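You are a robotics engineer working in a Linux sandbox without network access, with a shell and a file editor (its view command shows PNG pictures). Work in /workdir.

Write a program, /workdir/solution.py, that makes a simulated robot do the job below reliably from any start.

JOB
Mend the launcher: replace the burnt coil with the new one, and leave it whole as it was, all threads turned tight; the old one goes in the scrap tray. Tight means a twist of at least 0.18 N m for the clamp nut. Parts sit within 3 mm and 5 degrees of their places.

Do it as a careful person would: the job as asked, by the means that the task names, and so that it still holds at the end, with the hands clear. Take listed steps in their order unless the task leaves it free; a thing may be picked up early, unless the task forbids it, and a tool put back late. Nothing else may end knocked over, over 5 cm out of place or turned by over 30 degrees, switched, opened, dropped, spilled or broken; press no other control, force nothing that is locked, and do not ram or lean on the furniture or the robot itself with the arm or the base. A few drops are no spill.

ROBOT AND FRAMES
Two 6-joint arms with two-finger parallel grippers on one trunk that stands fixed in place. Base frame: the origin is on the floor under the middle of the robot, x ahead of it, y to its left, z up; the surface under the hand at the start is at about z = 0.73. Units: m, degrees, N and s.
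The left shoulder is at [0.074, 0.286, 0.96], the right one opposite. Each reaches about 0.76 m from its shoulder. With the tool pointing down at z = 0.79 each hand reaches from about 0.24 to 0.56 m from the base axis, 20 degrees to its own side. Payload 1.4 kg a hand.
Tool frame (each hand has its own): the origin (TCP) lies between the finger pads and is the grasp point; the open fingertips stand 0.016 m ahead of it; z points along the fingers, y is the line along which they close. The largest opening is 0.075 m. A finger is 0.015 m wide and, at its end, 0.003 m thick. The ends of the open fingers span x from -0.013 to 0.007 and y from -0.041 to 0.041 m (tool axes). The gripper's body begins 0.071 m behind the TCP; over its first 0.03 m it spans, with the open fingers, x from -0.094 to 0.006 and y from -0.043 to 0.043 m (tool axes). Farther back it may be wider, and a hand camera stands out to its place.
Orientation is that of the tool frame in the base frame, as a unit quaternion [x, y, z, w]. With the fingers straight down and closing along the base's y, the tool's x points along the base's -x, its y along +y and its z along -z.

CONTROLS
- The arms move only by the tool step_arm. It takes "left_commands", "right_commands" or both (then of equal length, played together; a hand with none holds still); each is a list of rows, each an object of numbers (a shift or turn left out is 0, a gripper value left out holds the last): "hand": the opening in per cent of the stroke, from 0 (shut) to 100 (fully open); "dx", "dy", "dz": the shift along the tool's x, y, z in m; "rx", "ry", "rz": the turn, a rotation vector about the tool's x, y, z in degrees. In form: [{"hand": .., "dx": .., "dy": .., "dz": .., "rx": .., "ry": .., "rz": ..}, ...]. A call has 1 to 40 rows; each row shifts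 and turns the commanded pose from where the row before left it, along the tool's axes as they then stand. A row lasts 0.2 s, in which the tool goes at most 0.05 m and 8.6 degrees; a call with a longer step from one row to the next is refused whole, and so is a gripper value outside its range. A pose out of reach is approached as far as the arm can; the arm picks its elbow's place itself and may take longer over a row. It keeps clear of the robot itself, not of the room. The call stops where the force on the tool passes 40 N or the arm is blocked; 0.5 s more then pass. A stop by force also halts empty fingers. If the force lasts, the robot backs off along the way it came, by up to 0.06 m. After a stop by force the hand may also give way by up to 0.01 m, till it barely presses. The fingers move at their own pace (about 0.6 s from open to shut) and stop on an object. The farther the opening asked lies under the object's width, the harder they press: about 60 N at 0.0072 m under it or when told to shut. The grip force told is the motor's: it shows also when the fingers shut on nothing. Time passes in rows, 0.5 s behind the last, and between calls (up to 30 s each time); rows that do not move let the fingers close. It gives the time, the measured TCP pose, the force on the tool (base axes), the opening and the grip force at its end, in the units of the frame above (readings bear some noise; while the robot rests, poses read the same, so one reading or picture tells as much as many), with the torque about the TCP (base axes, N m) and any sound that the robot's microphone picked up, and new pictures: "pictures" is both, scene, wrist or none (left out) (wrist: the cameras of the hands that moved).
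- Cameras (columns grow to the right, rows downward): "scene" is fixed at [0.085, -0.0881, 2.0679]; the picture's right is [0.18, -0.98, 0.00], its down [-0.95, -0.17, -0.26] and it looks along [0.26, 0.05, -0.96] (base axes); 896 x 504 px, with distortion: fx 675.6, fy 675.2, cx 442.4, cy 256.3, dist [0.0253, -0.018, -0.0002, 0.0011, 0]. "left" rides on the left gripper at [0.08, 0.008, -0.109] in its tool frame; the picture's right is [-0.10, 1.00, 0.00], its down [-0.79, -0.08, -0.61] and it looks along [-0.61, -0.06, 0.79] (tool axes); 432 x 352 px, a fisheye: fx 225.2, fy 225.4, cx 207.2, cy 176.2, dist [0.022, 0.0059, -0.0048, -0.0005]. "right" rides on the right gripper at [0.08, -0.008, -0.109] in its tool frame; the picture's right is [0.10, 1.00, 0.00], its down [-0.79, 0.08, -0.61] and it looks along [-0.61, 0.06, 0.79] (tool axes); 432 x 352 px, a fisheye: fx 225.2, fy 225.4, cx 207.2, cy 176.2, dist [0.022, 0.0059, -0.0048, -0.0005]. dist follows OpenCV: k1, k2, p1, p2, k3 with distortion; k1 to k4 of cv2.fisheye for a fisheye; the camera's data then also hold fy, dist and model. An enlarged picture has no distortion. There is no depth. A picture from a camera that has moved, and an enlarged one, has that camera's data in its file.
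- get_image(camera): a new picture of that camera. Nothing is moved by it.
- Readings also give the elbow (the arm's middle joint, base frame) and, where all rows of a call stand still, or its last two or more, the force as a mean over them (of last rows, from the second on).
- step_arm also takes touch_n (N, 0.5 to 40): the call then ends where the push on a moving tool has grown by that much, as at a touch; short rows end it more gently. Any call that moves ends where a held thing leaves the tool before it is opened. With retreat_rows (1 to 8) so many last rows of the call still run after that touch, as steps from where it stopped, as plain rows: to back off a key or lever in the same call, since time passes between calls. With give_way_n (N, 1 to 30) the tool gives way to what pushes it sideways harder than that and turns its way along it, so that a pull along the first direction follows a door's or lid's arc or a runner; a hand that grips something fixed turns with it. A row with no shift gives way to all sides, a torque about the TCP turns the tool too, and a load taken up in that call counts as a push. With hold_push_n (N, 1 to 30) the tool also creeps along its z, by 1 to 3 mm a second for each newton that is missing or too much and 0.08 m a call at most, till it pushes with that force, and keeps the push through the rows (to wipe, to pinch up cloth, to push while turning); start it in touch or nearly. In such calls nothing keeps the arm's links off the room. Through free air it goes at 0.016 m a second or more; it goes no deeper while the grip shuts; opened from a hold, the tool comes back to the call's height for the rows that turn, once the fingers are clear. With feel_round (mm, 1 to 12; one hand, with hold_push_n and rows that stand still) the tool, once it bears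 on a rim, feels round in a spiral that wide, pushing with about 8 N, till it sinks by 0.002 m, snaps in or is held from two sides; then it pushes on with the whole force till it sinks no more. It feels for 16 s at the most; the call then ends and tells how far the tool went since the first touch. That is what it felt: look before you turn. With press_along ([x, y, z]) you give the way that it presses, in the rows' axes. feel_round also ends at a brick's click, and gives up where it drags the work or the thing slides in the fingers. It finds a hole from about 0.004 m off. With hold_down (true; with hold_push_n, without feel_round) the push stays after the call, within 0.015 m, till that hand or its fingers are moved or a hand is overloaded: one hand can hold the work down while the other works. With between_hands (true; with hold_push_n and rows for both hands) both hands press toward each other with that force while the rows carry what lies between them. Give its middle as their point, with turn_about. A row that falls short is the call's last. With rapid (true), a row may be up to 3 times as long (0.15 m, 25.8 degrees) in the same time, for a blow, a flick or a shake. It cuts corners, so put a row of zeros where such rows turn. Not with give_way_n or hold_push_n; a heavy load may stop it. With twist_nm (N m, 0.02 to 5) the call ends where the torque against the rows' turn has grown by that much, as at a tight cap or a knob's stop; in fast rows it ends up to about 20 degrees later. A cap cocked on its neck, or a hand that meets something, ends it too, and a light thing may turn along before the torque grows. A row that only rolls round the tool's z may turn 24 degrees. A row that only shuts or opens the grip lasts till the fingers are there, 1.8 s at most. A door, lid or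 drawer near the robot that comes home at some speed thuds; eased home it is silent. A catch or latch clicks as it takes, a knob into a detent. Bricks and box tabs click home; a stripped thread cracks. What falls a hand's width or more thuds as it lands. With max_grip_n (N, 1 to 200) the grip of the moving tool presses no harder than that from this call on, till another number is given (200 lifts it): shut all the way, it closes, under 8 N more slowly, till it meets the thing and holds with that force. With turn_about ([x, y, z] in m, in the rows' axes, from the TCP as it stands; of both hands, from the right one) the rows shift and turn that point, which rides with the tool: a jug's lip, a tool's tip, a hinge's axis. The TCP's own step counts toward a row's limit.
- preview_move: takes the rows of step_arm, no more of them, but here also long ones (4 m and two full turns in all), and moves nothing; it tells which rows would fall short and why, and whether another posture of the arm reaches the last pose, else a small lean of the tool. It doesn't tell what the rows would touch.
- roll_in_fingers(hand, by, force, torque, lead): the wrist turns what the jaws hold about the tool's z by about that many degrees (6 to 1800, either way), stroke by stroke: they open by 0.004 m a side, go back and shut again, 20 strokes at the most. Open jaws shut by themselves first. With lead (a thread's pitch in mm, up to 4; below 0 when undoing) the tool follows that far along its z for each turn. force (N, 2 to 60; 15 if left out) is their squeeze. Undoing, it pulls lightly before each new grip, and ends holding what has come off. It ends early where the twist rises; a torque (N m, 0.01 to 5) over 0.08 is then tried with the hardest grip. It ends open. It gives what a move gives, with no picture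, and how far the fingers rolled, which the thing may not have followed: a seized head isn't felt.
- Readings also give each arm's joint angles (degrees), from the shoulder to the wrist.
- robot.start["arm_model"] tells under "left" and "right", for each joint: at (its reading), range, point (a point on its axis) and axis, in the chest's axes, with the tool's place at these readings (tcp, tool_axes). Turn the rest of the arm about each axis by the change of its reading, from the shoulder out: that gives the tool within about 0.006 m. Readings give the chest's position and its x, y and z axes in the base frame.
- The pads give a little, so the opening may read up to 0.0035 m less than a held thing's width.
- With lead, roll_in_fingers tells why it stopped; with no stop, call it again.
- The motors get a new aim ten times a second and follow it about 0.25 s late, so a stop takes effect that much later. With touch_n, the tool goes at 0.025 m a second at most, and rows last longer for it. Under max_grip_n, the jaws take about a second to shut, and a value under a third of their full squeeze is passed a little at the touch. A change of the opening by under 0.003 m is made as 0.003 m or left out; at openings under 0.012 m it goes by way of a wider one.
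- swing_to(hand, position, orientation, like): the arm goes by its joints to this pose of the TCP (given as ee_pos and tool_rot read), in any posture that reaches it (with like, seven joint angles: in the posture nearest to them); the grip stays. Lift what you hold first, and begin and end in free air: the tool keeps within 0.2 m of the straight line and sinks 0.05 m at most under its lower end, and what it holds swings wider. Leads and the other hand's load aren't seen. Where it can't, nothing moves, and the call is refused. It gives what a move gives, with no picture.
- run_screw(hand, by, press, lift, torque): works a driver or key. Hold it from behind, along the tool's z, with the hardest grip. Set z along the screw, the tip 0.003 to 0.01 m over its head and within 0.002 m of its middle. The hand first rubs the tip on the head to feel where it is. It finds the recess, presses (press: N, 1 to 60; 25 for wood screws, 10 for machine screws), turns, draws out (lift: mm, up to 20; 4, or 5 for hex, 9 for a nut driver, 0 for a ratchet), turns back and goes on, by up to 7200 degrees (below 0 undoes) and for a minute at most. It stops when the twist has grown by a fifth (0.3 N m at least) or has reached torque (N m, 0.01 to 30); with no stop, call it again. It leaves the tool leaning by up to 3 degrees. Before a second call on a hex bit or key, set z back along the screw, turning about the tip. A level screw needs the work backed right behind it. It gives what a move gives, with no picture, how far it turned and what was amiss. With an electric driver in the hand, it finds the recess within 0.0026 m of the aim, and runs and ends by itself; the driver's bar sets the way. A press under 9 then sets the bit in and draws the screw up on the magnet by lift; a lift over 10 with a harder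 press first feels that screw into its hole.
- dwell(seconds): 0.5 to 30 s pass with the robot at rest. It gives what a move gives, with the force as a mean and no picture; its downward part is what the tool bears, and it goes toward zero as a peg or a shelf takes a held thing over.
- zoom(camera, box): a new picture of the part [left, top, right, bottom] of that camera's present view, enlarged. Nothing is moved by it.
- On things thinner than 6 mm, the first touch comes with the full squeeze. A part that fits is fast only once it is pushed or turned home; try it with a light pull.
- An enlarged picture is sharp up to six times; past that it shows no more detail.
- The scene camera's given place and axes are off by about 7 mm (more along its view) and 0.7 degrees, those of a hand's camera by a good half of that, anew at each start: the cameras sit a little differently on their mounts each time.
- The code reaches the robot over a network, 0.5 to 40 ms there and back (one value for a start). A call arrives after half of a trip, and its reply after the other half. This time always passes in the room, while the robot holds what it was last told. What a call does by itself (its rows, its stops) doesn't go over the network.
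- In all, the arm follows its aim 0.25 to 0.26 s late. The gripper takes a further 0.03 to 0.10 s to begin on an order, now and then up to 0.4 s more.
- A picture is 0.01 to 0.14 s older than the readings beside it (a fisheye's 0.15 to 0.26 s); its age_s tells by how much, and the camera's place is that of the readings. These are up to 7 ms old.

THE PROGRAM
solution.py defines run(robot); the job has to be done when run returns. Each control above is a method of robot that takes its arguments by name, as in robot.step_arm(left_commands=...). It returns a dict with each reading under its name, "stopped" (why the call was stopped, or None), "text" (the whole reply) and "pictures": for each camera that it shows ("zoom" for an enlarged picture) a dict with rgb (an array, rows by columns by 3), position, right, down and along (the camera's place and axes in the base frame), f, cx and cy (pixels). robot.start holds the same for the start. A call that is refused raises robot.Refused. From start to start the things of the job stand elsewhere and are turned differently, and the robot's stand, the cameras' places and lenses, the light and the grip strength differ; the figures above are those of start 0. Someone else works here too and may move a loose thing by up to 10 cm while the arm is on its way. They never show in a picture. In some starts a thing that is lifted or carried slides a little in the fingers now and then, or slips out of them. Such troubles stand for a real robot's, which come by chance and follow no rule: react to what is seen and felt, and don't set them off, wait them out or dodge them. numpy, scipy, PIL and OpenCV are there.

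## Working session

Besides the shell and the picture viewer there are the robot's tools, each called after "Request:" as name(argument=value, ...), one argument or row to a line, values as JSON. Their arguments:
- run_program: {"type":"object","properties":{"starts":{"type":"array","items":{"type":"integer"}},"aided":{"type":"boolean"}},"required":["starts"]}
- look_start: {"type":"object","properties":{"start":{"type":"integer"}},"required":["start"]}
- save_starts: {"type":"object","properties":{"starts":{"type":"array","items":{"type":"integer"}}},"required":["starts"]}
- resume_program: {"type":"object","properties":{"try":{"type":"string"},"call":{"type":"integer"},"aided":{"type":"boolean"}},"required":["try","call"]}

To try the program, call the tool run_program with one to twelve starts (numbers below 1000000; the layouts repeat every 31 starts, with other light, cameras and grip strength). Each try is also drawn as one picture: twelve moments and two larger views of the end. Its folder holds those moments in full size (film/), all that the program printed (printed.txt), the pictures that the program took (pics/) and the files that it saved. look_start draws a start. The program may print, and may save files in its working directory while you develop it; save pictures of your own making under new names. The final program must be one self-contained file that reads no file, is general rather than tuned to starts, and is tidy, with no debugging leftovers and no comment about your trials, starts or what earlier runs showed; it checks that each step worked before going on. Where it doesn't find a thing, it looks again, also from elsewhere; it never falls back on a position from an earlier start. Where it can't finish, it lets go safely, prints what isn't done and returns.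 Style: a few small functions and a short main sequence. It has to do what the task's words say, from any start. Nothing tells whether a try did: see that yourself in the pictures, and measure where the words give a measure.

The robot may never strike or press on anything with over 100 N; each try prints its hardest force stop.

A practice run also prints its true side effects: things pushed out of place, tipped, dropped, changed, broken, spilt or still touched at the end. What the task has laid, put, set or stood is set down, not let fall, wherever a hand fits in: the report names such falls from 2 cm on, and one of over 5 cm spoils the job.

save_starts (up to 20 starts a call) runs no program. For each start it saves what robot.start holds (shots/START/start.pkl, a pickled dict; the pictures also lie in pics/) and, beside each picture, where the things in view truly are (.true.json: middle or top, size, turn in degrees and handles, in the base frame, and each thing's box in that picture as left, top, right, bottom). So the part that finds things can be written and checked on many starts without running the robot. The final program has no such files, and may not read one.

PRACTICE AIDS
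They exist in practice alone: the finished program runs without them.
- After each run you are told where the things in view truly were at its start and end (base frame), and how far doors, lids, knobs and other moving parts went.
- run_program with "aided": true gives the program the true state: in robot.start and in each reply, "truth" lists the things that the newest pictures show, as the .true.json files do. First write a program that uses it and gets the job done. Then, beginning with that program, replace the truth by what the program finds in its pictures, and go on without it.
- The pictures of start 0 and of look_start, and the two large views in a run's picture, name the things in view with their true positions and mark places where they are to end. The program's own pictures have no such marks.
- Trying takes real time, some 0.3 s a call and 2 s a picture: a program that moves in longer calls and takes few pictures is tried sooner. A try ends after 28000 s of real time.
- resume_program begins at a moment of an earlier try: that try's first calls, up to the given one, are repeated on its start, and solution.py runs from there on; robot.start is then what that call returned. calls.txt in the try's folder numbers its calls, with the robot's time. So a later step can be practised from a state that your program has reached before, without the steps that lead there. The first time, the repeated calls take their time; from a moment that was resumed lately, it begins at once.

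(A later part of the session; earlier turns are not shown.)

```bash
cd /workdir; cat src/e_handling.py src/f_job.py; cat my/dbg.py my/l.sh my/build.sh
```

```text
# ---------------------------------------------------------------- picking and placing

GAP = 13 * MM  # how much wider than a part the fingers open
GRIP = 40      # N


def stance(bench, arm, part, where, hold, margin=1.0):
    """A reachable tool pose, clear of everything, that holds the part like that when it is there; or None."""
    natural = arm.bearing(where[:3, 3]) / 2
    tools = [tool for tool in (where @ like @ hold.tool for like in part.likes) if tool[2, 2] < -0.6]
    fingers = np.vstack([arm.hand(hold.width + extra).points for extra in (0, GAP)])
    table = min(TABLE, apply(where, part.points)[:, 2].min())
    for tool in sorted(tools, key=lambda tool: abs(wrap(heading(tool) - natural)))[:9]:
        clear = all(bench.clearance(apply(rise(h * MM) @ tool, fingers), part, table=table) > (2.5 * margin - 1) * MM
                    for h in (0, 15, 35, 60))
        if clear and arm.reaches(tool, margin) and arm.reaches(rise(50 * MM) @ tool, margin / 2):
            return tool
    return None


def stops(bench, part, rests):
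    """Places on the bare mat where the part can wait: by the launcher, and between the two arms."""
    beside = bench.launcher.centre + (-0.13, -0.1, 0)
    between = np.mean([arm.pivots[0] for arm in bench.arms.values()], axis=0) + (0.28, 0, 0)
    return [Place(None, on_table(spot, degrees) @ rest)
            for spot in (bench.free_spot(part, wish) for wish in (beside, between))
            for rest in rests for degrees in (0, 40, -40, 90)]


def plan(bench, part, goals):
    """Arm, hold and place for the first leg of the shortest way to a goal, by way of the mat if need be."""
    ways = list(itertools.product(bench.arms.values(), part.holds))
    places = [part.place] + goals + stops(bench, part, part.rests)

    @functools.lru_cache(maxsize=None)
    def suits(way, place):
        return stance(bench, ways[way][0], part, places[place].pose, ways[way][1]) is not None

    def leg(start, ends):
        return next(((*ways[w], places[end]) for w in range(len(ways)) if suits(w, start)
                     for end in ends if suits(w, end)), None)

    ends = range(1, len(goals) + 1)
    for _ in range(4):
        if leg(0, ends):
            return leg(0, ends)
        ends = [stop for stop in range(len(goals) + 1, len(places)) if leg(stop, ends)]
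    raise Setback(f"there is no way to take the {part.name} where it belongs")


def approach(bench, part, hold):
    """Bring the open fingers round a part, looking again at each stage in case it has moved."""
    arm = bench.arm

    def tool(height):
        found = stance(bench, arm, part, part.pose, hold, margin=0)
        if found is None:
            raise Setback(f"the {part.name} can no longer be gripped as planned")
        return rise(height) @ found

    def look():
        expected = part.pose
        if part.is_on(bench.launcher):
            bench.find(bench.launcher)
        if not (bench.notice(part) or part.is_on(bench.launcher)) or not part.fits(part.pose, expected, 25 * MM, 25):
            raise Setback(f"the {part.name} is not where it was")

    bench.travel(tool(45 * MM))
    arm.play([], opening=hold.width + GAP)
    look()
    arm.move(tool(20 * MM))
    look()
    if arm.descend(tool(0), 4 * MM):
        raise Setback(f"the fingers met something on their way to the {part.name}")


def grasp(bench, part, hold, newtons=GRIP):
    bench.arm.grip(newtons)
    if abs(bench.arm.opening - hold.width + MM) > 3.5 * MM:
        raise Setback(f"the fingers did not close on the {part.name} as they should")
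    part.place = Place(bench.arm, inv(bench.arm.pose) @ part.pose)


def check_load(bench):
    """See how the part lies in the fingers now: it may have slid or swung."""
    arm, part = bench.arm, bench.load
    pads = arm.pose @ rise(9 * MM)
    seen = bench.measure(part, [pads @ turn("y", a) @ inv(pads) @ part.pose for a in (0, -12, 12, -25, 25)], 12 * MM)
    if seen is None:
        raise Setback(f"the {part.name} is not seen in the fingers")
    part.place = Place(arm, inv(arm.pose) @ seen)


def check_place(bench, place):
    """Look at the place again: its support may have been moved, or something put on it."""
    part, expected = bench.load, place.pose
    if place.support:
        bench.find(place.support)
        same = all(apart(place.pose, expected) < (25 * MM, 15))
    else:
        bench.survey()
        same = bench.room(part).ravel()[np.linalg.norm(GRID - expected[:2, 3], axis=-1).argmin()] > part.radius
    if not same:
        raise Setback(f"the place for the {part.name} has changed")


def bring(bench, place):
    """Lower the held part onto a place till it bears there, steering by the camera where it is a close fit."""
    arm, part = bench.arm, bench.load

    def tool(height):
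        found = stance(bench, arm, part, place.pose, Hold(inv(part.place.offset), arm.opening), margin=0)
        if found is None:
            raise Setback(f"the {part.name} cannot be put down as it lies in the fingers")
        return rise(place.depth + height) @ found

    def look():
        check_place(bench, place)
        check_load(bench)

    bench.travel(tool(30 * MM))
    look()
    if place.depth:
        arm.move(tool(28 * MM), tool(14 * MM), pace=8 * MM)
        arm.descend(tool(9 * MM), 2 * MM)
        look()
        borne = arm.descend(tool(-MM), 1.5 * MM) or arm.descend(tool(-place.depth - 5 * MM), 1.5 * MM, steer=False)
        look()
    else:
        arm.move(tool(28 * MM), tool(16 * MM), pace=8 * MM)
        borne = arm.descend(tool(-20 * MM), 2 * MM)
    if not (borne and part.fits(part.pose, place.pose, *((2.6 * MM, 4) if place.depth else (20 * MM, 10)))):
        raise Setback(f"the {part.name} did not go down into its place")


def release(bench, place):
    """Let go of the part, which now rests on the place, and lift the fingers clear of it."""
    arm = bench.arm
    bench.load.place = place
    arm.play([], opening=arm.opening + GAP)
    arm.move(rise(25 * MM) @ arm.pose, pace=12 * MM)


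def can_put(bench, place):
    hold = Hold(inv(bench.load.place.offset), bench.arm.opening)
    return stance(bench, bench.arm, bench.load, place.pose, hold, margin=0) is not None


def carry(bench, part, goals):
    """Take a part to one of the goals, changing grip or hands on the mat if need be. Ends still holding it."""
    for _ in range(5):
        if bench.load:
            place = next((p for p in goals + stops(bench, part, part.rests) if can_put(bench, p)), None)
            if place is None:
                raise Setback(f"there is nowhere to put the {part.name}")
        else:
            bench.find(bench.launcher if part.is_on(bench.launcher) else part)
            arm, hold, place = plan(bench, part, goals)
            bench.engage(arm)
            approach(bench, part, hold)
            grasp(bench, part, hold)
            arm.move(rise(20 * MM) @ arm.pose, pace=5 * MM)
        bring(bench, place)
        if any(place is goal for goal in goals):
            return place
        release(bench, place)
    raise Setback(f"the {part.name} has not got to its place")


# ---------------------------------------------------------------- turning the nuts

def raised(bench, nut, stud):
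    """Look how far the nut stands over its seat, and note it on its stud."""
    bench.find(bench.launcher)
    seen = bench.measure(nut, reach=10 * MM)
    if seen is None or not nut.fits(seen, rise(seen[2, 3] - stud.pose[2, 3]) @ stud.pose, 3 * MM, 10):
        nut.place = Place(None, nut.pose)
        raise Setback("the clamp nut is not square on its stud")
    height = (inv(stud.pose) @ seen)[2, 3]
    nut.place = Place(bench.launcher, rise(height) @ stud.offset)
    return THREAD + height


class Spanner:
    """The working hand around a nut on its stud; it swings about the stud as far as the wrist goes."""

    def __init__(self, bench, nut, hold):
        self.bench, self.arm, self.nut, self.hold = bench, bench.arm, nut, hold
        middle = self.arm.bearing(nut.centre)
        self.first, self.last = (middle + 5 * way * sum(1 for _ in itertools.takewhile(
            self.is_free, middle + way * np.arange(5, 101, 5))) for way in (-1, 1))

    @property
    def angle(self):
        return heading(self.arm.pose @ inv(self.hold.tool))

    def tool(self, angle, height=0.0):
        return pose(self.nut.centre + UP * height) @ turn("z", angle) @ self.hold.tool

    def is_free(self, angle):
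        points = apply(self.tool(angle, 10 * MM), self.arm.hand(self.hold.width + GAP).points)
        return abs(angle) < 105 and self.arm.reaches(self.tool(angle)) and self.bench.clearance(points, self.nut) > 5 * MM

    def swing(self, to, height=0.0, lead=0.0, **options):
        """Swing the hand to that angle, rising by `lead` for each degree."""
        start = self.angle
        angles = np.linspace(start, to, int(abs(to - start) / 20) + 2)[1:]
        self.arm.move(*(self.tool(a, height + lead * (a - start)) for a in angles), swing=25, rapid=True, **options)

    def go_back(self, to):
        self.swing(to, opening=self.hold.width + GAP)
        self.arm.settle(self.tool(to), 1.5 * MM)

    def stroke(self, to, newtons, **options):
        """Grip the nut and turn it to that angle, following the thread. Gives how far it rose."""
        start = self.angle
        self.swing(to, lead=PITCH / 360, opening=0, max_grip_n=newtons, **options)
        if abs(self.arm.opening - self.hold.width) > 4 * MM:
            raise Setback("the fingers have lost the clamp nut")
        risen = (self.angle - start) * PITCH / 360
        self.nut.place = Place(self.bench.launcher, rise(risen) @ self.nut.place.offset)
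        return risen


def reach_for_nut(bench, nut, rehearse=False):
    """Bring the open fingers round a nut on its stud, having first learnt the arm's errors over the swing."""
    bench.find(bench.launcher)
    arm, hold, _ = plan(bench, nut, [nut.place])
    bench.engage(arm)
    spanner = Spanner(bench, nut, hold)
    if rehearse:
        bench.travel(spanner.tool(spanner.first, 25 * MM))
        bench.find(bench.launcher)
        bench.travel(spanner.tool(spanner.last, 25 * MM))
        bench.find(bench.launcher)
    approach(bench, nut, hold)
    return spanner


def unscrew(bench, nut, stud):
    """Turn a nut up its stud till a light pull lifts it off. Ends holding it."""
    spanner = reach_for_nut(bench, nut, rehearse=True)
    arm = bench.arm
    for count in range(40):
        spanner.go_back(spanner.first)
        if count % 3 == 0:
            height = raised(bench, nut, stud)
        height += spanner.stroke(spanner.last, GRIP if height < MM else 25)
        offset = inv(arm.pose) @ nut.pose
        if height > THREAD - 0.3 * MM and arm.tug(6 * MM):
            nut.place = Place(arm, offset)
            return arm.move(rise(15 * MM) @ arm.pose, opening=0, max_grip_n=GRIP)
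    raise Setback("the clamp nut does not come off")


def start_thread(bench, nut, stud):
    """Set the nut on its stud and turn it into the thread under a light push."""
    carry(bench, nut, [stud])
    arm = bench.arm
    nut.place = Place(bench.launcher, pose(apply(inv(bench.launcher.pose), nut.centre)))
    spanner = Spanner(bench, nut, Hold(inv(pose(nut.centre) @ turn("z", heading(arm.pose))) @ arm.pose, arm.opening))
    spanner.stroke(spanner.first, 25, height=-3 * MM)
    return Spanner(bench, nut, nut.holds[0])


def run_down(bench, nut, stud):
    """Screw a nut on till it bears on the bridge. The light grip would slip before anything is strained."""
    spanner = reach_for_nut(bench, nut) if nut.is_on(bench.launcher) else start_thread(bench, nut, stud)
    for count in range(40):
        stiff = count > 0 and bench.arm.moment[2] > 0.17
        spanner.go_back(spanner.last)
        if count % 3 == 0 or stiff:
            height = raised(bench, nut, stud)
        if stiff and height < 1 * MM:
            return bench.arm.move(rise(25 * MM) @ bench.arm.pose, pace=12 * MM)
        height += spanner.stroke(spanner.first, 25)
    raise Setback("the clamp nut does not run down its thread")


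def tighten(bench, nut, stud):
    """Turn a seated nut on in small steps till it is well past the twist that counts as tight."""
    spanner = reach_for_nut(bench, nut)
    arm = bench.arm
    for _ in range(3):
        start = min(spanner.last, spanner.first + 130)
        spanner.go_back(start)
        raised(bench, nut, stud)
        arm.move(spanner.tool(start - 5))
        friction = arm.moment[2]
        arm.settle(spanner.tool(start - 5))
        arm.grip(50)
        for angle in np.arange(start - 8, spanner.first, -3):
            arm.move(spanner.tool(angle))
            if arm.moment[2] - friction > TIGHT:
                arm.play([], opening=spanner.hold.width + GAP)
                if raised(bench, nut, stud) < 1 * MM:
                    return arm.move(rise(25 * MM) @ arm.pose, pace=12 * MM)
                break
    raise Setback("the clamp nut does not get tight")


# ---------------------------------------------------------------- the job

def look_round(bench):
    bench.find(bench.launcher)
    bench.burnt.place, bench.bridge.place = bench.coil_seat, bench.bridge_seat
    for nut, stud in zip(bench.nuts, bench.studs):
        nut.place = Place(bench.launcher, rise(-THREAD) @ stud.offset)
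    bench.find(bench.tray)
    bench.find(bench.new)


def set_aside(bench, part):
    release(bench, carry(bench, part, stops(bench, part, part.rests[:1])))


def take_off(bench, nut, stud):
    if nut.is_on(bench.launcher):
        unscrew(bench, nut, stud)
    set_aside(bench, nut)


def scrap(bench, part):
    tray = bench.tray
    floor = [inv(tray.pose) @ pose(tray.pose[:3, 3]) @ turn("z", degrees) @ pose((x, 0, 4 * MM))
             for x in (0, -10 * MM) for degrees in (20, 45, -10, -45, 80)]
    release(bench, carry(bench, part, [Place(tray, spot @ part.rests[0]) for spot in floor]))


def install(bench, part, seat):
    release(bench, carry(bench, part, [seat]))
    if not (bench.notice(part) and part.is_on(bench.launcher)):
        raise Setback(f"the {part.name} does not sit in its place")


def back_off(bench):
    """After a setback: note a part that has left the fingers, open empty fingers, and rise clear."""
    arm, load = bench.arm, bench.load
    arm.play([arm.aim] * 3)
    if load and arm.opening < 10 * MM:
        load.place = Place(None, load.pose)
    arm.move(rise(25 * MM) @ arm.pose, pace=8 * MM, opening=None if bench.load else min(arm.opening + GAP, STROKE))


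def persist(bench, step, *things):
    """Do a step, taking it up again from where things stand after each setback."""
    for _ in range(8):
        try:
            return step(bench, *things)
        except Setback as setback:
            print(f"Trying again: {setback}.")
            with contextlib.suppress(Setback):
                back_off(bench)
    raise Stuck("it failed eight times")


def leave(bench):
    """Set down whatever is still held, and take the hand clear."""
    part = bench.load
    if part:
        with contextlib.suppress(Setback, Stuck):
            release(bench, carry(bench, part, stops(bench, part, part.rests)))
    with contextlib.suppress(Setback):
        bench.park()


def run(robot):
    bench = Bench(robot)
    near, far = zip(bench.nuts, bench.studs)
    steps = [("find the launcher, the tray and the new coil", look_round),
             ("take off the near clamp nut", take_off, *near),
             ("take off the far clamp nut", take_off, *far),
             ("take off the clamp bridge", set_aside, bench.bridge),
             ("put the burnt coil in the scrap tray", scrap, bench.burnt),
             ("seat the new coil", install, bench.new, bench.coil_seat),
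             ("put the clamp bridge back", install, bench.bridge, bench.bridge_seat),
             ("screw on the far clamp nut", run_down, *far),
             ("screw on the near clamp nut", run_down, *near),
             ("tighten the near clamp nut", tighten, *near),
             ("tighten the far clamp nut", tighten, *far)]
    try:
        while steps:
            persist(bench, *steps[0][1:])
            del steps[0]
        print("The launcher is mended.")
    except (Stuck, robot.Refused) as reason:
        print(f"Stopped: {reason}. Not done: {'; '.join(step[0] for step in steps)}.")
    leave(bench)


# ---- development logging
import pickle, time, traceback, builtins
np.set_printoptions(precision=2,suppress=True,linewidth=220)
LOG=[];ST={}
_f=open('log.txt','w')
def say(*a):
    builtins.print(*a,file=_f);_f.flush()
def print(*a):
    builtins.print(*a);say('PRINT',f"[{ST['r'].n}]",*a)
def mmdeg(v): return np.round(v/np.repeat([MM,DEG],3),1)
def ps(P): return f"{np.round((P[:3,3]-[0,0,TABLE])*1e3,1)} h={heading(P):.0f} tilt={np.degrees(np.arccos(np.clip(P[2,2],-1,1))):.1f}"
class Spy:
    def __init__(s,r): s.r=r;s.n=0;s.start=r.start;s.Refused=r.Refused;s.truth=r.start.get('truth')
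    def __getattr__(s,k):
        def call(**a):
            o=getattr(s.r,k)(**a);s.n+=1
            if k=='step_arm': s.reply=o
            if o.get('truth'): s.truth=o['truth']
            if k!='step_arm' and 'sound' in o.get('text','').lower(): say('SOUND',o['text'][-300:])
            return o
        return call
_play=Arm.play
def play(self,aims,opening=None,**o):
    want=aims[-1] if aims else self.aim
    try: return _play(self,aims,opening,**o)
    finally:
        r=self.robot.reply
        say(f"   [{self.robot.n}] {self.side[0]} t={r['t']:.0f} n={len(aims)} p={np.round((self.pose[:3,3]-[0,0,TABLE])*1e3,1)} h={heading(self.pose):.0f} lag={mmdeg(difference(self.read,want))} f={self.force} m={self.moment} w={self.opening*1e3:.1f} g={r[self.side+'_grasp_force']} {r['stopped'] or ''}",*[l for l in r['text'].split('\n') if not l.startswith(('t:','left_','right_','chest','stopped')) and 'joints allow' not in l])
Arm.play=play
_rec=recognise
def recognise(view,thing,guesses,others,reach,carried=(),**k):
    t0=time.process_time();f=_rec(view,thing,guesses,others,reach,carried,**k);r=ST['r'];a=ST['b'].arm
    tr=[(t['centre'],t['yaw'],t['tilt']) for t in r.truth or [] if t['name'].startswith(thing.name) and 'centre' in t]
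    say(f"  see[{r.n}] {thing.name} {f.share:.2f} g={len(guesses)} d={mmdeg(difference(f.pose,guesses[0]))} at {ps(f.pose)} f={view.f:.0f} {time.process_time()-t0:.1f}s",tr or '')
    LOG.append(dict(kind='see',n=r.n,name=thing.name,jpg=cv2.imencode('.png',view.rgb.astype(np.uint8))[1],f=view.f,c=view.centre,pose=view.pose,guesses=guesses,reach=reach,k=k,
        others=[(t.name,t.pose) for t in others],carried=[(t.name,t.place.offset) for t in carried],w=float(a.opening),found=tuple(f),read=a.read,q=a.joints,travel=a.travel,side=a.side,mount=a.mount,truth=tr,held=thing.is_on(a)))
    return f
_ov=Arm.overview
def overview(self):
    v=_ov(self);LOG.append(dict(kind='wide',n=self.robot.n,name='wide',jpg=cv2.imencode('.png',v.rgb.astype(np.uint8))[1],f=v.f,c=v.centre,pose=v.pose,others=[(t.name,t.pose) for t in ST['b'].known()+[self.hand()]],carried=[],w=float(self.opening),bare=np.packbits(ST['b'].bare_mat)));say(f'  wide[{self.robot.n}] f={v.f:.0f}');return v
Arm.overview=overview
def _trace(name):
    fn=globals()[name]
    def w(*a,**k):
        say(f"{name}[{ST['r'].n}]",*[x.name if isinstance(x,Thing) else ps(x.pose) if isinstance(x,Place) else x.__name__ if callable(x) else '' for x in a[1:]]);t0=time.process_time()
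        o=fn(*a,**k)
        if name=='plan': say(' ->',o[0].side,'hold',[h is o[1] for h in a[1].holds].index(True),ps(o[2].pose),f'{time.process_time()-t0:.1f}s')
        if name=='raised': say(f' -> raised {o*1e3:.2f}')
        return o
    w.__name__=name;globals()[name]=w
for _n in 'persist plan approach grasp bring release raised unscrew start_thread back_off'.split(): _trace(_n)
_binit=Bench.__init__
def binit(self,robot): _binit(self,robot);ST['b']=self
Bench.__init__=binit
_run=run
def run(robot):
    ST['r']=Spy(robot);LOG.append(dict(kind='start',n=0,name='start',start=robot.start))
    try: _run(ST['r'])
    except BaseException: say(traceback.format_exc());raise
    finally: say('END cpu',time.process_time());pickle.dump(LOG,open('log.pkl','wb'))
#!/bin/bash
# l.sh run a b [filter]: log lines for calls a..b ; filter s = no moves
awk -v a=$2 -v b=$3 '{ if (match($0,/\[[0-9]+\]/)) n=substr($0,RSTART+1,RLENGTH-2)+0; if (n>=a && n<=b) print }' /workdir/runs/$1/log.txt | if [ "$4" = s ]; then grep -v '^   '; else cat; fi | sed 's/  */ /g; s/\[ /[/g; s/ \]/]/g' | cut -c1-${W:-200}
#!/bin/bash
cd /workdir
if [ -z "$1" ]; then cat src/[a-z]_*.py > solution.py; else cat src/[a-z]_*.py my/dbg.py "$@" > solution.py; fi
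python3 -m py_compile solution.py; rm -rf __pycache__
```

```bash
cd /workdir; grep -n "^persist\|PRINT\|raised [0-9-]" runs/015_start3/log.txt | cut -c1-150 | head -120
```

```text
1:persist[0] look_round
12:persist[11] take_off clamp nut [ 467.7 -170.    77.9] h=1 tilt=0.0
39: -> raised 0.67
49: -> raised 1.97
59: -> raised 3.74
69: -> raised 5.10
103:persist[96] take_off clamp nut [ 559.7 -169.1   77.9] h=1 tilt=0.0
130: -> raised 0.24
140: -> raised 1.59
150: -> raised 2.91
160: -> raised 4.45
175: -> raised 5.88
199:persist[186] set_aside clamp bridge
223:PRINT [208] Trying again: the place for the clamp bridge has changed.
230:PRINT [213] Trying again: the place for the clamp bridge has changed.
251:persist[231] scrap burnt coil
291:persist[269] install new coil [ 513.7 -169.6   33.5] h=1 tilt=0.0
342:persist[321] install clamp bridge [ 513.7 -169.6   69.9] h=1 tilt=0.0
404:persist[384] run_down clamp nut [ 559.7 -169.1   77.9] h=1 tilt=0.0
457: -> raised 5.86
472: -> raised 3.95
487: -> raised 3.01
501: -> raised 1.22
515: -> raised -0.12
522: -> raised -0.43
524:persist[497] run_down clamp nut [ 467.7 -170.    77.9] h=1 tilt=0.0
578: -> raised 6.33
592: -> raised 4.61
607: -> raised 2.90
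620: -> raised 1.42
633: -> raised 0.21
635:persist[603] tighten clamp nut [ 467.7 -170.    77.9] h=1 tilt=0.0
658: -> raised 0.41
667: -> raised 0.52
669:persist[634] tighten clamp nut [ 559.7 -169.1   77.9] h=1 tilt=0.0
691: -> raised 0.02
706: -> raised 0.18
708:PRINT [670] The launcher is mended.
```

```bash
cd /workdir; W=170 my/l.sh 015_start3 425 500 | grep -v "see\["; echo; W=170 my/l.sh 015_start3 585 670 | grep -v "see\["
```

```text
 [425] r t=509 n=1 p=[555.4 -169.3 90.2] h=0 lag=[1.5 -1.3 0.7 -0.3 0.2 -0.] f=[0.3 0.3 0.9] m=[-0.01 -0.01 -0.03] w=26.3 g=35.2 
 [426] r t=509 n=1 p=[555.3 -169.2 87.8] h=1 lag=[1.3 -1.1 -0.7 -0.3 0.2 -0.] f=[0. -0.2 5.3] m=[0.1 0.29 -0.04] w=26.3 g=35.8 
 [430] r t=513 n=4 p=[558.9 -165.2 86.7] h=-75 lag=[0.6 -0.1 2.4 0.3 0.3 0.6] f=[-4.3 -1.9 2.2] m=[0.07 0.2 0.08] w=26.3 g=26.3 
 [431] r t=516 n=9 p=[562.5 -174.3 88.8] h=100 lag=[2.4 -1.5 -0. -0.3 -0. -0.2] f=[-7.3 -1.5 0.5] m=[-0.01 0. -0.02] w=40.3 g=0.1 
 [432] r t=517 n=1 p=[559.2 -173.1 86.7] h=100 lag=[0.9 -1.5 -2.1 -0.6 0.3 -0.1] f=[5.8 0. 0.] m=[0.02 -0.02 0.] w=40.3 g=0.0 
 [433] r t=517 n=1 p=[560.4 -173.4 88.] h=100 lag=[1.5 -2. -2.4 -0.3 0.1 -0.2] f=[0.6 0.3 -0.3] m=[-0.01 0. 0.03] w=40.3 g=0.1 
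raised[433] clamp nut [559.7 -169.1 77.9] h=1 tilt=0.0
 -> raised 5.86
 [437] r t=522 n=9 p=[558.5 -165.1 88.1] h=-70 lag=[0.1 0.4 -0.1 0.7 0.5 0.4] f=[-0.4 -1.4 0.2] m=[0.05 0.27 0.05] w=26.3 g=23.2 
 [438] r t=525 n=9 p=[561.9 -174.4 89.6] h=100 lag=[1.5 -1.5 1.3 -0.4 -0.2 -0.2] f=[-7. -1.1 0.5] m=[-0.03 -0.05 -0.03] w=40.3 g=0.0 
 [439] r t=526 n=1 p=[562.1 -173.1 87.8] h=100 lag=[2.8 -1.3 0.6 -0.3 -0.4 -0.] f=[-3.8 -0.5 -0.4] m=[-0.01 -0.02 -0.03] w=40.3 g=0.1 
 [440] r t=527 n=1 p=[561. -172.9 87.5] h=100 lag=[3. -1.3 -0.1 -0.4 -0.3 0.2] f=[-6.7 -0.2 0.3] m=[0.04 -0.01 0.01] w=40.3 g=0.1 
 [441] r t=530 n=9 p=[558.7 -165.2 87.7] h=-70 lag=[0.3 0.4 0.1 0.3 0.6 0.3] f=[-5.7 -3. 0.5] m=[0.23 -0.19 0.04] w=26.3 g=23.6 
 [442] r t=533 n=9 p=[562.6 -173.2 88.9] h=100 lag=[2.2 -0.3 1.1 -0.1 -0. -0.1] f=[3.1 0.2 0.6] m=[-0.06 0.02 -0.01] w=40.3 g=0.1 
 [443] r t=534 n=1 p=[559.6 -173.4 85.2] h=100 lag=[0.9 -0.7 -1.7 -0.2 0.5 -0.] f=[4.9 0.3 0.3] m=[0.01 0.02 0.01] w=40.3 g=0.0 
 [444] r t=534 n=1 p=[560.9 -173.3 87.2] h=100 lag=[1.6 -1. -1.7 -0.3 0.5 0.1] f=[2.1 1.2 -0.5] m=[0. 0.01 0.01] w=40.3 g=0.1 
 [445] r t=538 n=9 p=[558.6 -165.3 86.3] h=-70 lag=[0.2 0.3 -0.9 0.2 0.4 0.5] f=[-5.6 -3.1 -0.4] m=[0.12 0.14 0.06] w=26.3 g=22.6 
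 [446] r t=541 n=9 p=[561.9 -173.3 88.2] h=100 lag=[1.5 -0.4 0.9 -0.4 -0.2 -0.1] f=[-4.2 -0.4 -0.5] m=[-0.01 -0.01 -0.04] w=40.3 g=0.0 
 [447] r t=542 n=1 p=[561.7 -173.1 87.1] h=100 lag=[2.4 -0.5 0.5 -0.5 -0.1 -0.1] f=[-6.5 -0.8 -0.3] m=[-0.02 0.01 0.01] w=40.3 g=0.1 
raised[447] clamp nut [559.7 -169.1 77.9] h=1 tilt=0.0
 -> raised 3.95
 [451] r t=546 n=9 p=[559.2 -165.6 86.9] h=-70 lag=[0.8 0. 0.6 0.1 0.6 0.5] f=[-5.9 -3.9 0.2] m=[0.2 -0.25 0.04] w=25.9 g=22.9 
 [452] r t=550 n=9 p=[562.5 -172.5 87.2] h=99 lag=[2.1 0.3 0.8 -0.2 -0.2 -0.2] f=[-6.8 0. 0.5] m=[0. 0.03 -0.02] w=40.0 g=0.0 
 [453] r t=550 n=1 p=[561.6 -173.3 86.9] h=100 lag=[2.8 -0.2 1.2 -0.5 -0. -0.2] f=[-5.1 -0.2 -0.1] m=[-0.01 0. 0.] w=40.0 g=0.0 
 [454] r t=554 n=9 p=[558.8 -164.9 84.] h=-70 lag=[0.3 0.7 -1.8 0.4 0.5 0.3] f=[-8.3 -4.3 0.5] m=[0.23 -0.36 0.05] w=26.3 g=24.0 
 [455] r t=557 n=9 p=[562. -172.9 86.5] h=100 lag=[1.6 -0.1 0.6 -0.2 -0.1 -0.1] f=[-4.7 -0.2 0.4] m=[-0.09 -0.02 -0.02] w=40.3 g=0.0 
 [456] r t=558 n=1 p=[562.1 -172.9 86.6] h=100 lag=[2.9 -0.1 1.2 -0.4 -0.2 -0.1] f=[-5.5 -0.4 0.1] m=[-0.03 0.02 -0.01] w=40.3 g=0.0 
 [457] r t=558 n=1 p=[560.1 -172.9 83.9] h=100 lag=[2.2 -0.1 -0.9 -0.7 0.1 -0.] f=[4.7 1. -0.3] m=[-0.05 0.02 0.] w=40.3 g=0.1 
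 [458] r t=562 n=9 p=[559.2 -165.7 85.1] h=-70 lag=[0.7 -0.1 -0.2 0.1 0.4 0.3] f=[-8.1 -4.1 -0.6] m=[0.25 -0.28 0.09] w=26.3 g=23.2 
 [459] r t=565 n=9 p=[562.8 -172.1 86.8] h=100 lag=[2.4 0.7 1.4 -0.2 -0.1 0.1] f=[-0.5 -0.6 0.3] m=[-0.02 -0.01 -0.07] w=40.3 g=0.1 
 [460] r t=566 n=1 p=[560. -172.3 83.] h=100 lag=[1.4 1.1 -1.3 -0.4 0.1 0.1] f=[6. 1. -0.8] m=[-0.01 0.02 -0.03] w=40.3 g=0.1 
 [461] r t=566 n=1 p=[561.2 -173.1 84.8] h=100 lag=[2.3 0.7 -1.3 -0.6 0.1 0.1] f=[7.6 0.4 -0.8] m=[0. 0.02 -0.01] w=40.3 g=0.0 
raised[461] clamp nut [559.7 -169.1 77.9] h=1 tilt=0.0
 -> raised 3.01
 [465] r t=571 n=9 p=[559. -165.2 84.8] h=-70 lag=[0.6 0.4 -0.4 0.2 0.7 0.6] f=[-6.2 -4. 0.5] m=[0.09 0.14 0.09] w=26.3 g=23.4 
 [466] r t=574 n=9 p=[562.5 -171.5 86.3] h=100 lag=[2.1 1.3 1. -0.1 0.1 -0.1] f=[-7.5 -0.9 -0.4] m=[0.04 -0.01 -0.06] w=40.3 g=0.0 
 [467] r t=575 n=1 p=[560.3 -172.2 83.7] h=100 lag=[1.5 1.7 -1. -0.2 0.5 -0.2] f=[5.6 0.9 -1.2] m=[-0.01 0.04 -0.03] w=40.3 g=0.0 
 [468] r t=578 n=9 p=[558.9 -165.7 83.3] h=-70 lag=[0.5 -0.1 -1.6 -0.1 0.5 0.7] f=[-6.6 -5.6 0.4] m=[0.13 0.1 0.07] w=26.3 g=21.6 
 [469] r t=581 n=9 p=[562.4 -172. 86.9] h=100 lag=[2. 0.8 2. -0.4 0.1 -0.] f=[-6. -1.4 0.] m=[-0.01 0.02 -0.05] w=40.3 g=0.0 
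 [470] r t=582 n=1 p=[559.9 -172.9 81.9] h=100 lag=[1.1 0.6 -1.5 -0.6 0.3 -0.1] f=[5.2 1.3 0.] m=[-0.05 0. -0.01] w=40.3 g=0.1 
 [471] r t=583 n=1 p=[560.9 -173.4 83.8] h=100 lag=[1.7 0.1 -1.9 -0.5 0.2 0.1] f=[2.2 0.3 0.1] m=[-0.03 0. 0.] w=40.3 g=0.0 
 [472] r t=586 n=9 p=[558.8 -165. 83.9] h=-70 lag=[0.4 0.6 -0.5 -0.1 0.6 0.3] f=[-5.5 -3.3 0.3] m=[0.24 -0.31 0.03] w=26.3 g=23.4 
 [473] r t=590 n=9 p=[561.5 -171.7 84.] h=100 lag=[1.1 1.2 -0.5 -0.4 0.1 -0.1] f=[6.1 1.5 -0.8] m=[0.01 0. -0.01] w=40.3 g=0.1 
 [474] r t=590 n=1 p=[561.2 -172.4 83.3] h=100 lag=[1.7 1.4 -1.5 -0.4 0.1 -0.] f=[6.9 1.4 -0.3] m=[-0.03 -0.01 0.02] w=40.3 g=0.1 
raised[474] clamp nut [559.7 -169.1 77.9] h=1 tilt=0.0
 -> raised 1.22
 [478] r t=595 n=9 p=[559.1 -165.8 84.8] h=-70 lag=[0.7 -0.2 1.3 -0.3 0.3 0.5] f=[-5.2 -3.3 0.2] m=[0.18 -0.06 0.06] w=25.9 g=22.6 
 [479] r t=598 n=9 p=[562.2 -171.1 85.7] h=100 lag=[1.9 1.7 2.1 -0.3 -0.3 -0.1] f=[-2. -0.2 -0.2] m=[-0.04 0.03 -0.02] w=40.0 g=0.1 
 [480] r t=599 n=1 p=[561.4 -172.1 83.3] h=100 lag=[2.4 2.1 1.3 -0.6 -0.1 0.1] f=[-5.2 -0.7 -1.2] m=[-0.01 0. -0.01] w=40.0 g=0.0 
 [481] r t=602 n=9 p=[558.7 -165. 81.7] h=-70 lag=[0.3 0.6 -1.3 -0.2 0.6 0.7] f=[-5.7 -4.6 -1.] m=[0.12 0.17 0.08] w=26.3 g=23.7 
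 [482] r t=605 n=9 p=[562.6 -171.6 85.2] h=100 lag=[2.2 1.2 2.1 -0.3 0. 0.2] f=[-5.4 -0.9 0.2] m=[-0.04 -0.01 -0.01] w=40.3 g=0.0 
 [483] r t=606 n=1 p=[560.2 -172.4 80.9] h=100 lag=[1.5 1.4 -0.6 -0.4 0.2 0.1] f=[7.7 1.6 1.5] m=[-0.02 0.06 0.04] w=40.3 g=0.0 
 [484] r t=609 n=9 p=[559.1 -165. 82.2] h=-69 lag=[0.7 0.6 -0.4 0. 0.5 0.9] f=[2.9 -1.1 -0.5] m=[0.04 0.26 0.08] w=26.3 g=24.2 
 [485] r t=612 n=9 p=[561.9 -170.7 84.5] h=100 lag=[1.6 2.1 1.9 -0.4 -0.3 0.1] f=[-3.6 -0.6 -0.6] m=[0. -0.02 -0.03] w=40.3 g=0.0 
 [486] r t=612 n=1 p=[561.7 -172. 83.] h=100 lag=[2.5 2.5 1.8 -0.4 -0.3 -0.] f=[-0.3 0.2 0.5] m=[-0.01 0. -0.02] w=40.3 g=0.0 
 [487] r t=613 n=1 p=[560.2 -172.7 80.4] h=99 lag=[2.1 2.4 -0.5 -0.4 -0.1 -0.3] f=[4.7 1.3 0.8] m=[-0.02 0.07 -0.03] w=40.3 g=0.1 
raised[487] clamp nut [559.7 -169.1 77.9] h=1 tilt=0.0
 -> raised -0.12
 [491] r t=618 n=9 p=[558.5 -164.7 83.3] h=-68 lag=[0.1 0.9 1.2 -0.1 1. 1.8] f=[-6.2 -4.2 0.4] m=[0.21 -0.11 0.42] w=26.3 g=24.1 
 [492] r t=621 n=9 p=[562.5 -170.6 83.3] h=100 lag=[2.1 2.3 1.1 -0.2 0. 0.2] f=[-6.9 -1.5 0.6] m=[0. -0.03 -0.02] w=40.3 g=0.1 
 [493] r t=622 n=1 p=[561. -171.8 81.] h=100 lag=[2.2 2.8 -0.4 -0. 0.2 0.3] f=[7.7 0.1 1.] m=[-0.03 0.02 0.01] w=40.0 g=0.2 
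raised[493] clamp nut [559.7 -169.1 77.9] h=1 tilt=0.0
 -> raised -0.43
 [497] r t=624 n=3 p=[563.2 -169.6 106.8] h=100 lag=[2.5 1.8 1.3 0. -0.4 0.1] f=[-6.2 -1.8 0.1] m=[0.01 -0.02 -0.02] w=40.3 g=0.1 
persist[497] run_down clamp nut [467.7 -170. 77.9] h=1 tilt=0.0
start_thread[497] clamp nut [467.7 -170. 77.9] h=1 tilt=0.0
 wide[499] f=169

 [585] r t=741 n=10 p=[466.8 -165. 84.1] h=-81 lag=[-0.4 1.2 -0.1 -0.2 0.5 1.] f=[-3.5 -3.9 -0.1] m=[0.13 0.13 0.07] w=26.3 g=23.8 
 [586] r t=745 n=10 p=[470.5 -172.3 85.4] h=103 lag=[2. 1.4 1.2 -0.2 -0.2 0.1] f=[-3.6 0.2 0.6] m=[-0.05 0.02 -0.03] w=40.3 g=0.0 
 [587] r t=745 n=1 p=[469.6 -173.1 84.6] h=103 lag=[2.6 1.7 1.3 -0.4 -0.2 0.1] f=[0.1 0.8 0.1] m=[-0.05 -0.03 -0.03] w=40.3 g=0.1 
raised[587] clamp nut [467.7 -170. 77.9] h=1 tilt=0.0
 -> raised 1.42
 [591] r t=750 n=10 p=[467.2 -165.1 84.1] h=-81 lag=[0. 1.1 0.4 -0.3 0.4 0.8] f=[-6. -3.9 -0.3] m=[0.12 -0.28 0.05] w=26.3 g=23.9 
 [592] r t=754 n=10 p=[470.2 -171. 85.4] h=103 lag=[1.7 2.6 1.6 -0.1 -0.1 0.] f=[-3.8 -1.7 0.8] m=[0.04 0.02 -0.04] w=40.3 g=0.0 
 [593] r t=754 n=1 p=[468.4 -172.7 83.4] h=103 lag=[1.1 3. 0.8 -0.4 0.1 -0.] f=[1.4 -0.1 0.3] m=[-0.01 0.02 -0.04] w=40.3 g=0.1 
 [594] r t=758 n=10 p=[467.4 -165.3 83.5] h=-82 lag=[0.1 0.9 0.3 -0.2 0.4 0.4] f=[-6. -4. 1.1] m=[0.14 -0.28 0.05] w=25.9 g=22.8 
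 [595] r t=761 n=10 p=[471.2 -171.4 83.8] h=103 lag=[2.7 2.2 0.5 -0.4 -0.2 0.] f=[-3.7 -1.2 0.1] m=[-0.04 0. -0.02] w=40.0 g=0.0 
 [596] r t=762 n=1 p=[467.5 -173.8 81.9] h=103 lag=[0.9 1.6 -1. -0.6 0.2 0.] f=[2.9 0.7 -0.3] m=[-0.07 -0.02 0.] w=40.0 g=0.2 
 [597] r t=765 n=10 p=[466.7 -164.2 83.1] h=-80 lag=[-0.5 2. 0.4 -0.1 0.8 1.9] f=[-3.9 -2.6 0.5] m=[0. -0.14 0.35] w=26.3 g=24.2 
 [598] r t=768 n=10 p=[470.6 -171.5 84.2] h=103 lag=[2.1 2.1 1.4 -0.2 -0. -0.] f=[-0.8 0.3 0.4] m=[0.01 -0.01 -0.06] w=40.3 g=0.1 
 [599] r t=769 n=1 p=[468.2 -173.1 81.5] h=103 lag=[1.2 2.2 -0.2 -0.5 0.2 -0.] f=[0.1 1. 0.2] m=[0.01 0.02 -0.02] w=40.3 g=0.1 
raised[599] clamp nut [467.7 -170. 77.9] h=1 tilt=0.0
 -> raised 0.21
 [603] r t=772 n=3 p=[469.9 -171.7 104.9] h=103 lag=[1.6 1.5 -1.7 0. -0.2 0.3] f=[2.6 0.3 -0.5] m=[0.01 0.01 0.02] w=40.3 g=0.0 
persist[603] tighten clamp nut [467.7 -170. 77.9] h=1 tilt=0.0
plan[605] clamp nut 
 -> right hold 0 [467.7 -170. 72.1] h=1 tilt=0.0 0.0s
approach[605] clamp nut 
 [606] r t=777 n=15 p=[465.8 -167.7 127.2] h=16 lag=[1.7 3.2 -0.8 0.1 0.1 0.5] f=[1. 0.3 0.2] m=[0.01 0.02 0.05] w=40.3 g=0.1 
 [607] r t=778 n=0 p=[465.9 -167.6 127.2] h=16 lag=[1.8 3.3 -0.8 0.1 0.1 0.5] f=[1. 0.5 -1.2] m=[0. 0.04 -0.01] w=40.3 g=0.1 
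 [611] r t=780 n=1 p=[465.1 -167.4 104.8] h=16 lag=[1.1 3.6 1.8 0.1 -0.1 0.6] f=[0.1 0. 1.5] m=[-0.01 0.04 0.01] w=40.3 g=0.1 
 [615] r t=782 n=1 p=[465. -171.3 101.4] h=16 lag=[1.7 2.8 2. -0.2 -0.2 0.6] f=[0.2 1. 2.] m=[-0.02 -0.03 0.02] w=40.3 g=0.1 
 [616] r t=783 n=1 p=[464.4 -170.7 97.5] h=16 lag=[1.5 3.2 2.1 -0.3 -0.3 0.6] f=[-0.1 -0.1 0.9] m=[-0.01 0.05 0.04] w=40.3 g=0.0 
 [617] r t=784 n=1 p=[463.8 -172.2 93.8] h=15 lag=[1.1 1.9 2.3 -0.6 0.1 0.4] f=[-1. -0.8 1.6] m=[-0.03 -0.01 0.01] w=40.3 g=0.1 
 [618] r t=784 n=1 p=[464.1 -171.7 89.5] h=15 lag=[1.3 1.8 2. -0.5 -0. 0.3] f=[0.2 -0.2 0.7] m=[-0.05 -0.01 -0.03] w=40.3 g=0.0 
 [619] r t=785 n=1 p=[464. -171.2 85.6] h=15 lag=[1.2 1.9 2. -0.4 -0.1 0.3] f=[0.3 0.6 1.3] m=[-0.05 0.02 0.01] w=40.3 g=0.0 
 [620] r t=786 n=1 p=[464.4 -171.1 82.2] h=15 lag=[1.6 1.9 1.1 -0.4 -0.1 0.2] f=[-0.7 0.2 1.8] m=[-0.02 0.06 -0.06] w=40.3 g=0.1 
 [621] r t=787 n=2 p=[467.3 -170.8 83.5] h=48 lag=[2.1 1.9 0.4 0. -0.7 -0.] f=[-0.6 0.2 -0.3] m=[0. -0.02 -0.05] w=40.3 g=0.0 
 [622] r t=788 n=1 p=[466.2 -172. 82.7] h=48 lag=[2.6 2.2 -0.1 -0.1 -0.4 0.2] f=[-4. -0.6 0.] m=[-0.01 -0.06 -0.07] w=40.3 g=0.0 
raised[622] clamp nut [467.7 -170. 77.9] h=1 tilt=0.0
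 -> raised 0.41
 [626] r t=790 n=1 p=[466. -170.3 81.8] h=43 lag=[1.1 2.2 -1.4 -0.3 -0.1 0.3] f=[3. 0.4 0.1] m=[-0.03 0.04 0.04] w=40.3 g=0.0 
 [627] r t=791 n=1 p=[465.4 -172.3 82.8] h=43 lag=[1.2 1.9 -1.5 -0.4 0.2 0.5] f=[0.5 -0.3 -1.1] m=[0.03 0.02 -0.01] w=40.3 g=0.1 
 [628] r t=792 n=0 p=[465.4 -172.8 83.3] h=43 lag=[1.2 1.4 -1. -0.2 0.2 0.3] f=[2.4 1.7 -0.5] m=[-0.23 -0.2 -0.01] w=25.9 g=51.9 
 [629] r t=792 n=1 p=[464.9 -170.6 82.9] h=42 lag=[0.1 1.8 -0.3 -0.1 0.2 2.5] f=[2.7 -1.6 2.7] m=[0.29 0.07 0.44] w=25.9 g=51.7 
 [630] r t=794 n=0 p=[464.8 -170.5 83.] h=42 lag=[0. 1.9 -0.2 0.1 0.2 2.6] f=[0.4 -0.1 -0.8] m=[0.01 0.01 0.01] w=40.0 g=0.1 
raised[630] clamp nut [467.7 -170. 77.9] h=1 tilt=0.0
 -> raised 0.52
 [634] r t=796 n=3 p=[467.3 -170.1 105.7] h=42 lag=[2.3 1.7 -2.1 -0.1 -0. 0.1] f=[-0.5 1.1 -1.5] m=[-0.03 -0.03 -0.03] w=40.0 g=0.1 
persist[634] tighten clamp nut [559.7 -169.1 77.9] h=1 tilt=0.0
plan[636] clamp nut 
 -> right hold 0 [559.7 -169.1 71.5] h=1 tilt=0.0 0.0s
approach[636] clamp nut 
 [637] r t=800 n=8 p=[558.3 -166.4 128.7] h=1 lag=[2.4 2.8 1.3 -0.1 -0.4 0.6] f=[-3.7 -1.6 -0.3] m=[-0.03 -0.05 0.03] w=40.0 g=0.1 
 [638] r t=801 n=0 p=[558.3 -166.5 128.7] h=1 lag=[2.4 2.7 1.3 -0.1 -0.4 0.6] f=[-3.8 -1.4 0.2] m=[0.03 -0.02 0.05] w=40.0 g=0.0 
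 [642] r t=803 n=1 p=[557.2 -165.4 104.3] h=1 lag=[1.3 3.7 1.9 -0.1 -0.3 0.6] f=[0.5 -0.3 1.4] m=[-0.01 0.08 0.08] w=40.0 g=0.0 
 [646] r t=805 n=1 p=[552.7 -168.2 97.3] h=1 lag=[0.3 3.7 -1.5 -0.3 0.4 0.5] f=[5.8 1.7 -1.8] m=[-0.02 0.06 0.03] w=40.0 g=0.1 
 [647] r t=806 n=1 p=[552.7 -169. 93.] h=0 lag=[0.4 3.4 -1.9 -0.3 0.2 0.4] f=[3.6 1.3 -1.2] m=[0. 0.01 0.02] w=40.0 g=0.1 
 [648] r t=807 n=1 p=[553.6 -168.9 90.9] h=1 lag=[1.4 3.7 0. -0.2 0.2 0.4] f=[2.1 0.2 0.1] m=[-0.01 0.09 0.02] w=40.0 g=0.0 
 [649] r t=808 n=1 p=[553.4 -169.2 88.6] h=1 lag=[1.7 3.5 1.7 -0.2 -0. 0.4] f=[-1.2 0.5 1.1] m=[0.01 0.05 -0.02] w=40.0 g=0.1 
 [650] r t=808 n=1 p=[552.5 -169.7 86.] h=1 lag=[1.2 3.1 1.8 -0.2 0. 0.4] f=[0.2 -0.3 0.6] m=[0.05 0.07 0.01] w=40.0 g=0.0 
 [651] r t=810 n=3 p=[557.3 -170.4 87.] h=60 lag=[2.5 2. 1. -0.1 -0.5 -0.1] f=[-5.3 -1.3 0.4] m=[-0.01 -0.01 -0.04] w=40.0 g=0.2 
 [652] r t=810 n=1 p=[555.6 -171.8 86.3] h=60 lag=[2.6 2.1 1.1 -0.3 -0.5 -0.] f=[-1. -0.2 0.] m=[-0.02 0.01 0.03] w=40.0 g=0.2 
raised[652] clamp nut [559.7 -169.1 77.9] h=1 tilt=0.0
 -> raised 0.02
 [656] r t=813 n=1 p=[558.9 -169.7 84.1] h=55 lag=[1.4 2.5 1.2 0.1 -0.1 0.3] f=[-2.8 -1.3 0.1] m=[-0.03 0.04 0.05] w=40.0 g=0.0 
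 [657] r t=813 n=1 p=[557.5 -171.6 81.5] h=55 lag=[1. 2.5 -0.4 0. 0.2 0.6] f=[3.3 0.1 1.] m=[-0.01 0. -0.01] w=40.0 g=0.0 
 [658] r t=814 n=1 p=[557.3 -171.4 81.8] h=55 lag=[0.8 3.2 -1.1 0.1 0.2 0.5] f=[3.7 0.9 -0.8] m=[-0.02 -0.02 0.04] w=40.0 g=0.1 
 [659] r t=815 n=1 p=[557.6 -172.4 81.6] h=55 lag=[0.9 2.8 -2.1 0.1 0.3 0.5] f=[0.6 1.1 -1.] m=[-0.02 0.02 0.01] w=40.0 g=0.0 
 [660] r t=816 n=1 p=[558.9 -172.2 83.3] h=55 lag=[2.2 2.9 -1.4 0.2 0.1 0.5] f=[-1.3 0.4 -0.1] m=[0.03 -0.03 0.01] w=40.0 g=0.1 
 [661] r t=816 n=1 p=[556.7 -172. 82.8] h=55 lag=[1. 3.2 -1.5 0.2 0.2 0.6] f=[3.4 0.2 0.2] m=[0.01 0.02 0.01] w=40.0 g=0.1 
 [662] r t=817 n=1 p=[557.3 -172.3 83.1] h=55 lag=[1. 3.1 -1.3 -0. 0.2 0.5] f=[5.2 1.1 -0.3] m=[-0.02 0.06 0.03] w=40.0 g=0.0 
 [663] r t=818 n=0 p=[556.9 -173.1 83.3] h=54 lag=[0.6 2.3 -1.1 -0.2 0.5 0.4] f=[-3.3 0.6 -0.6] m=[0.01 -0.17 -0.03] w=25.9 g=51.8 
 [664] r t=819 n=1 p=[556.2 -171.4 82.5] h=54 lag=[-1.2 0.7 -0.3 -0.4 0.2 2.5] f=[1. -2.1 4.5] m=[0.2 0.04 0.39] w=25.9 g=52.1 
 [665] r t=819 n=1 p=[556. -171. 83.] h=51 lag=[-1.2 1. 0.2 -0.7 0.3 2.8] f=[5.3 -2. 3.] m=[0.21 0.42 0.51] w=25.9 g=51.7 
 [666] r t=821 n=0 p=[555.9 -171.4 82.9] h=51 lag=[-1.3 0.6 0.1 -0.7 0.3 2.8] f=[-0.6 -0.2 -0.4] m=[-0.03 0.02 -0.01] w=40.0 g=0.0 
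raised[666] clamp nut [559.7 -169.1 77.9] h=1 tilt=0.0
 -> raised 0.18
 [670] r t=823 n=3 p=[557.9 -170.4 105.5] h=51 lag=[1.7 2.6 -2.1 -0.2 0.4 0.1] f=[-2.5 -0.5 -0.9] m=[0.04 -0.04 -0.06] w=40.0 g=0.1 
PRINT [670] The launcher is mended.
```

```bash
cd /workdir; ls runs/015_start3 runs | head -80; cat runs/015_start3/printed.txt; tail -3 runs/015_start3/calls.txt | cut -c1-300; du -sh runs; df -h . | tail -1
```

```text
runs:
003_start1
004_start6
005_start13
005_start17
005_start5
005_start8
006_start17
007_start5
008_start17
009_start1
009_start16
009_start17
010_start0
010_start10
010_start12
010_start15
010_start19
010_start2
010_start24
010_start27
010_start29
010_start30
010_start4
010_start5
011_start22
011_start3
012_start0
012_start2
012_start3
013_start3
014_start2
014_start3
015_start0
015_start2
015_start3
015_start5

runs/015_start3:
calls.txt
film
film.png
log.pkl
log.txt
pics
printed.txt
solution.py
Trying again: the place for the clamp bridge has changed.
Trying again: the place for the clamp bridge has changed.
The launcher is mended.
669 822.1 s zoom
670 823.3 s step_arm
671 827.6 s step_arm
946M	runs
/dev/vda        252G  2.4G   79G   3% /
```

```bash
cd /workdir; grep -n "^persist\|PRINT" runs/015_start2/log.txt | cut -c1-150 | head -40;  grep -n "^persist\|PRINT" runs/015_start0/log.txt | cut -c1-150 | head -12; grep -n "^persist\|PRINT" runs/015_start5/log.txt | cut -c1-150 | head -12
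```

```text
1:persist[0] look_round
12:persist[11] take_off clamp nut [ 414.  -162.4   77.9] h=1 tilt=0.0
114:PRINT [106] Trying again: the right arm: stopped in row 1 (right hand): the force on the tool passed its limit at 40 N (the readings are from afte
152:persist[140] take_off clamp nut [ 506.  -161.4   77.9] h=1 tilt=0.0
242:persist[225] set_aside clamp bridge
278:persist[258] scrap burnt coil
317:persist[295] install new coil [ 460.  -161.9   33.5] h=1 tilt=0.0
368:persist[347] install clamp bridge [ 460.  -161.9   69.9] h=1 tilt=0.0
375:PRINT [353] Trying again: there is no way to take the clamp bridge where it belongs.
381:PRINT [357] Trying again: there is no way to take the clamp bridge where it belongs.
387:PRINT [361] Trying again: there is no way to take the clamp bridge where it belongs.
393:PRINT [365] Trying again: there is no way to take the clamp bridge where it belongs.
399:PRINT [369] Trying again: there is no way to take the clamp bridge where it belongs.
405:PRINT [373] Trying again: there is no way to take the clamp bridge where it belongs.
411:PRINT [377] Trying again: there is no way to take the clamp bridge where it belongs.
417:PRINT [381] Trying again: there is no way to take the clamp bridge where it belongs.
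421:PRINT [383] Stopped: it failed eight times. Not done: put the clamp bridge back; screw on the far clamp nut; screw on the near clamp nut; tighten 
1:persist[0] look_round
12:persist[11] take_off clamp nut [ 414.1 -169.6   77.9] h=0 tilt=0.0
104:persist[97] take_off clamp nut [ 506.1 -168.9   77.9] h=0 tilt=0.0
207:persist[195] set_aside clamp bridge
231:PRINT [217] Trying again: the place for the clamp bridge has changed.
238:PRINT [222] Trying again: the place for the clamp bridge has changed.
245:PRINT [227] Trying again: the place for the clamp bridge has changed.
252:PRINT [232] Trying again: the place for the clamp bridge has changed.
259:PRINT [237] Trying again: the place for the clamp bridge has changed.
266:PRINT [242] Trying again: the place for the clamp bridge has changed.
273:PRINT [247] Trying again: the place for the clamp bridge has changed.
280:PRINT [252] Trying again: the place for the clamp bridge has changed.
1:persist[0] look_round
12:persist[11] take_off clamp nut [ 516.9 -218.7   77.9] h=1 tilt=0.0
108:persist[101] take_off clamp nut [ 608.9 -217.8   77.9] h=1 tilt=0.0
219:PRINT [205] Trying again: the clamp nut cannot be put down as it lies in the fingers.
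223:PRINT [207] Trying again: there is nowhere to put the clamp nut.
227:PRINT [209] Trying again: there is nowhere to put the clamp nut.
231:PRINT [211] Trying again: there is nowhere to put the clamp nut.
235:PRINT [213] Trying again: there is nowhere to put the clamp nut.
239:PRINT [215] Trying again: there is nowhere to put the clamp nut.
243:PRINT [217] Trying again: there is nowhere to put the clamp nut.
247:PRINT [219] Trying again: there is nowhere to put the clamp nut.
251:PRINT [221] Stopped: it failed eight times. Not done: take off the far clamp nut; take off the clamp bridge; put the burnt coil in the scrap tray;
```

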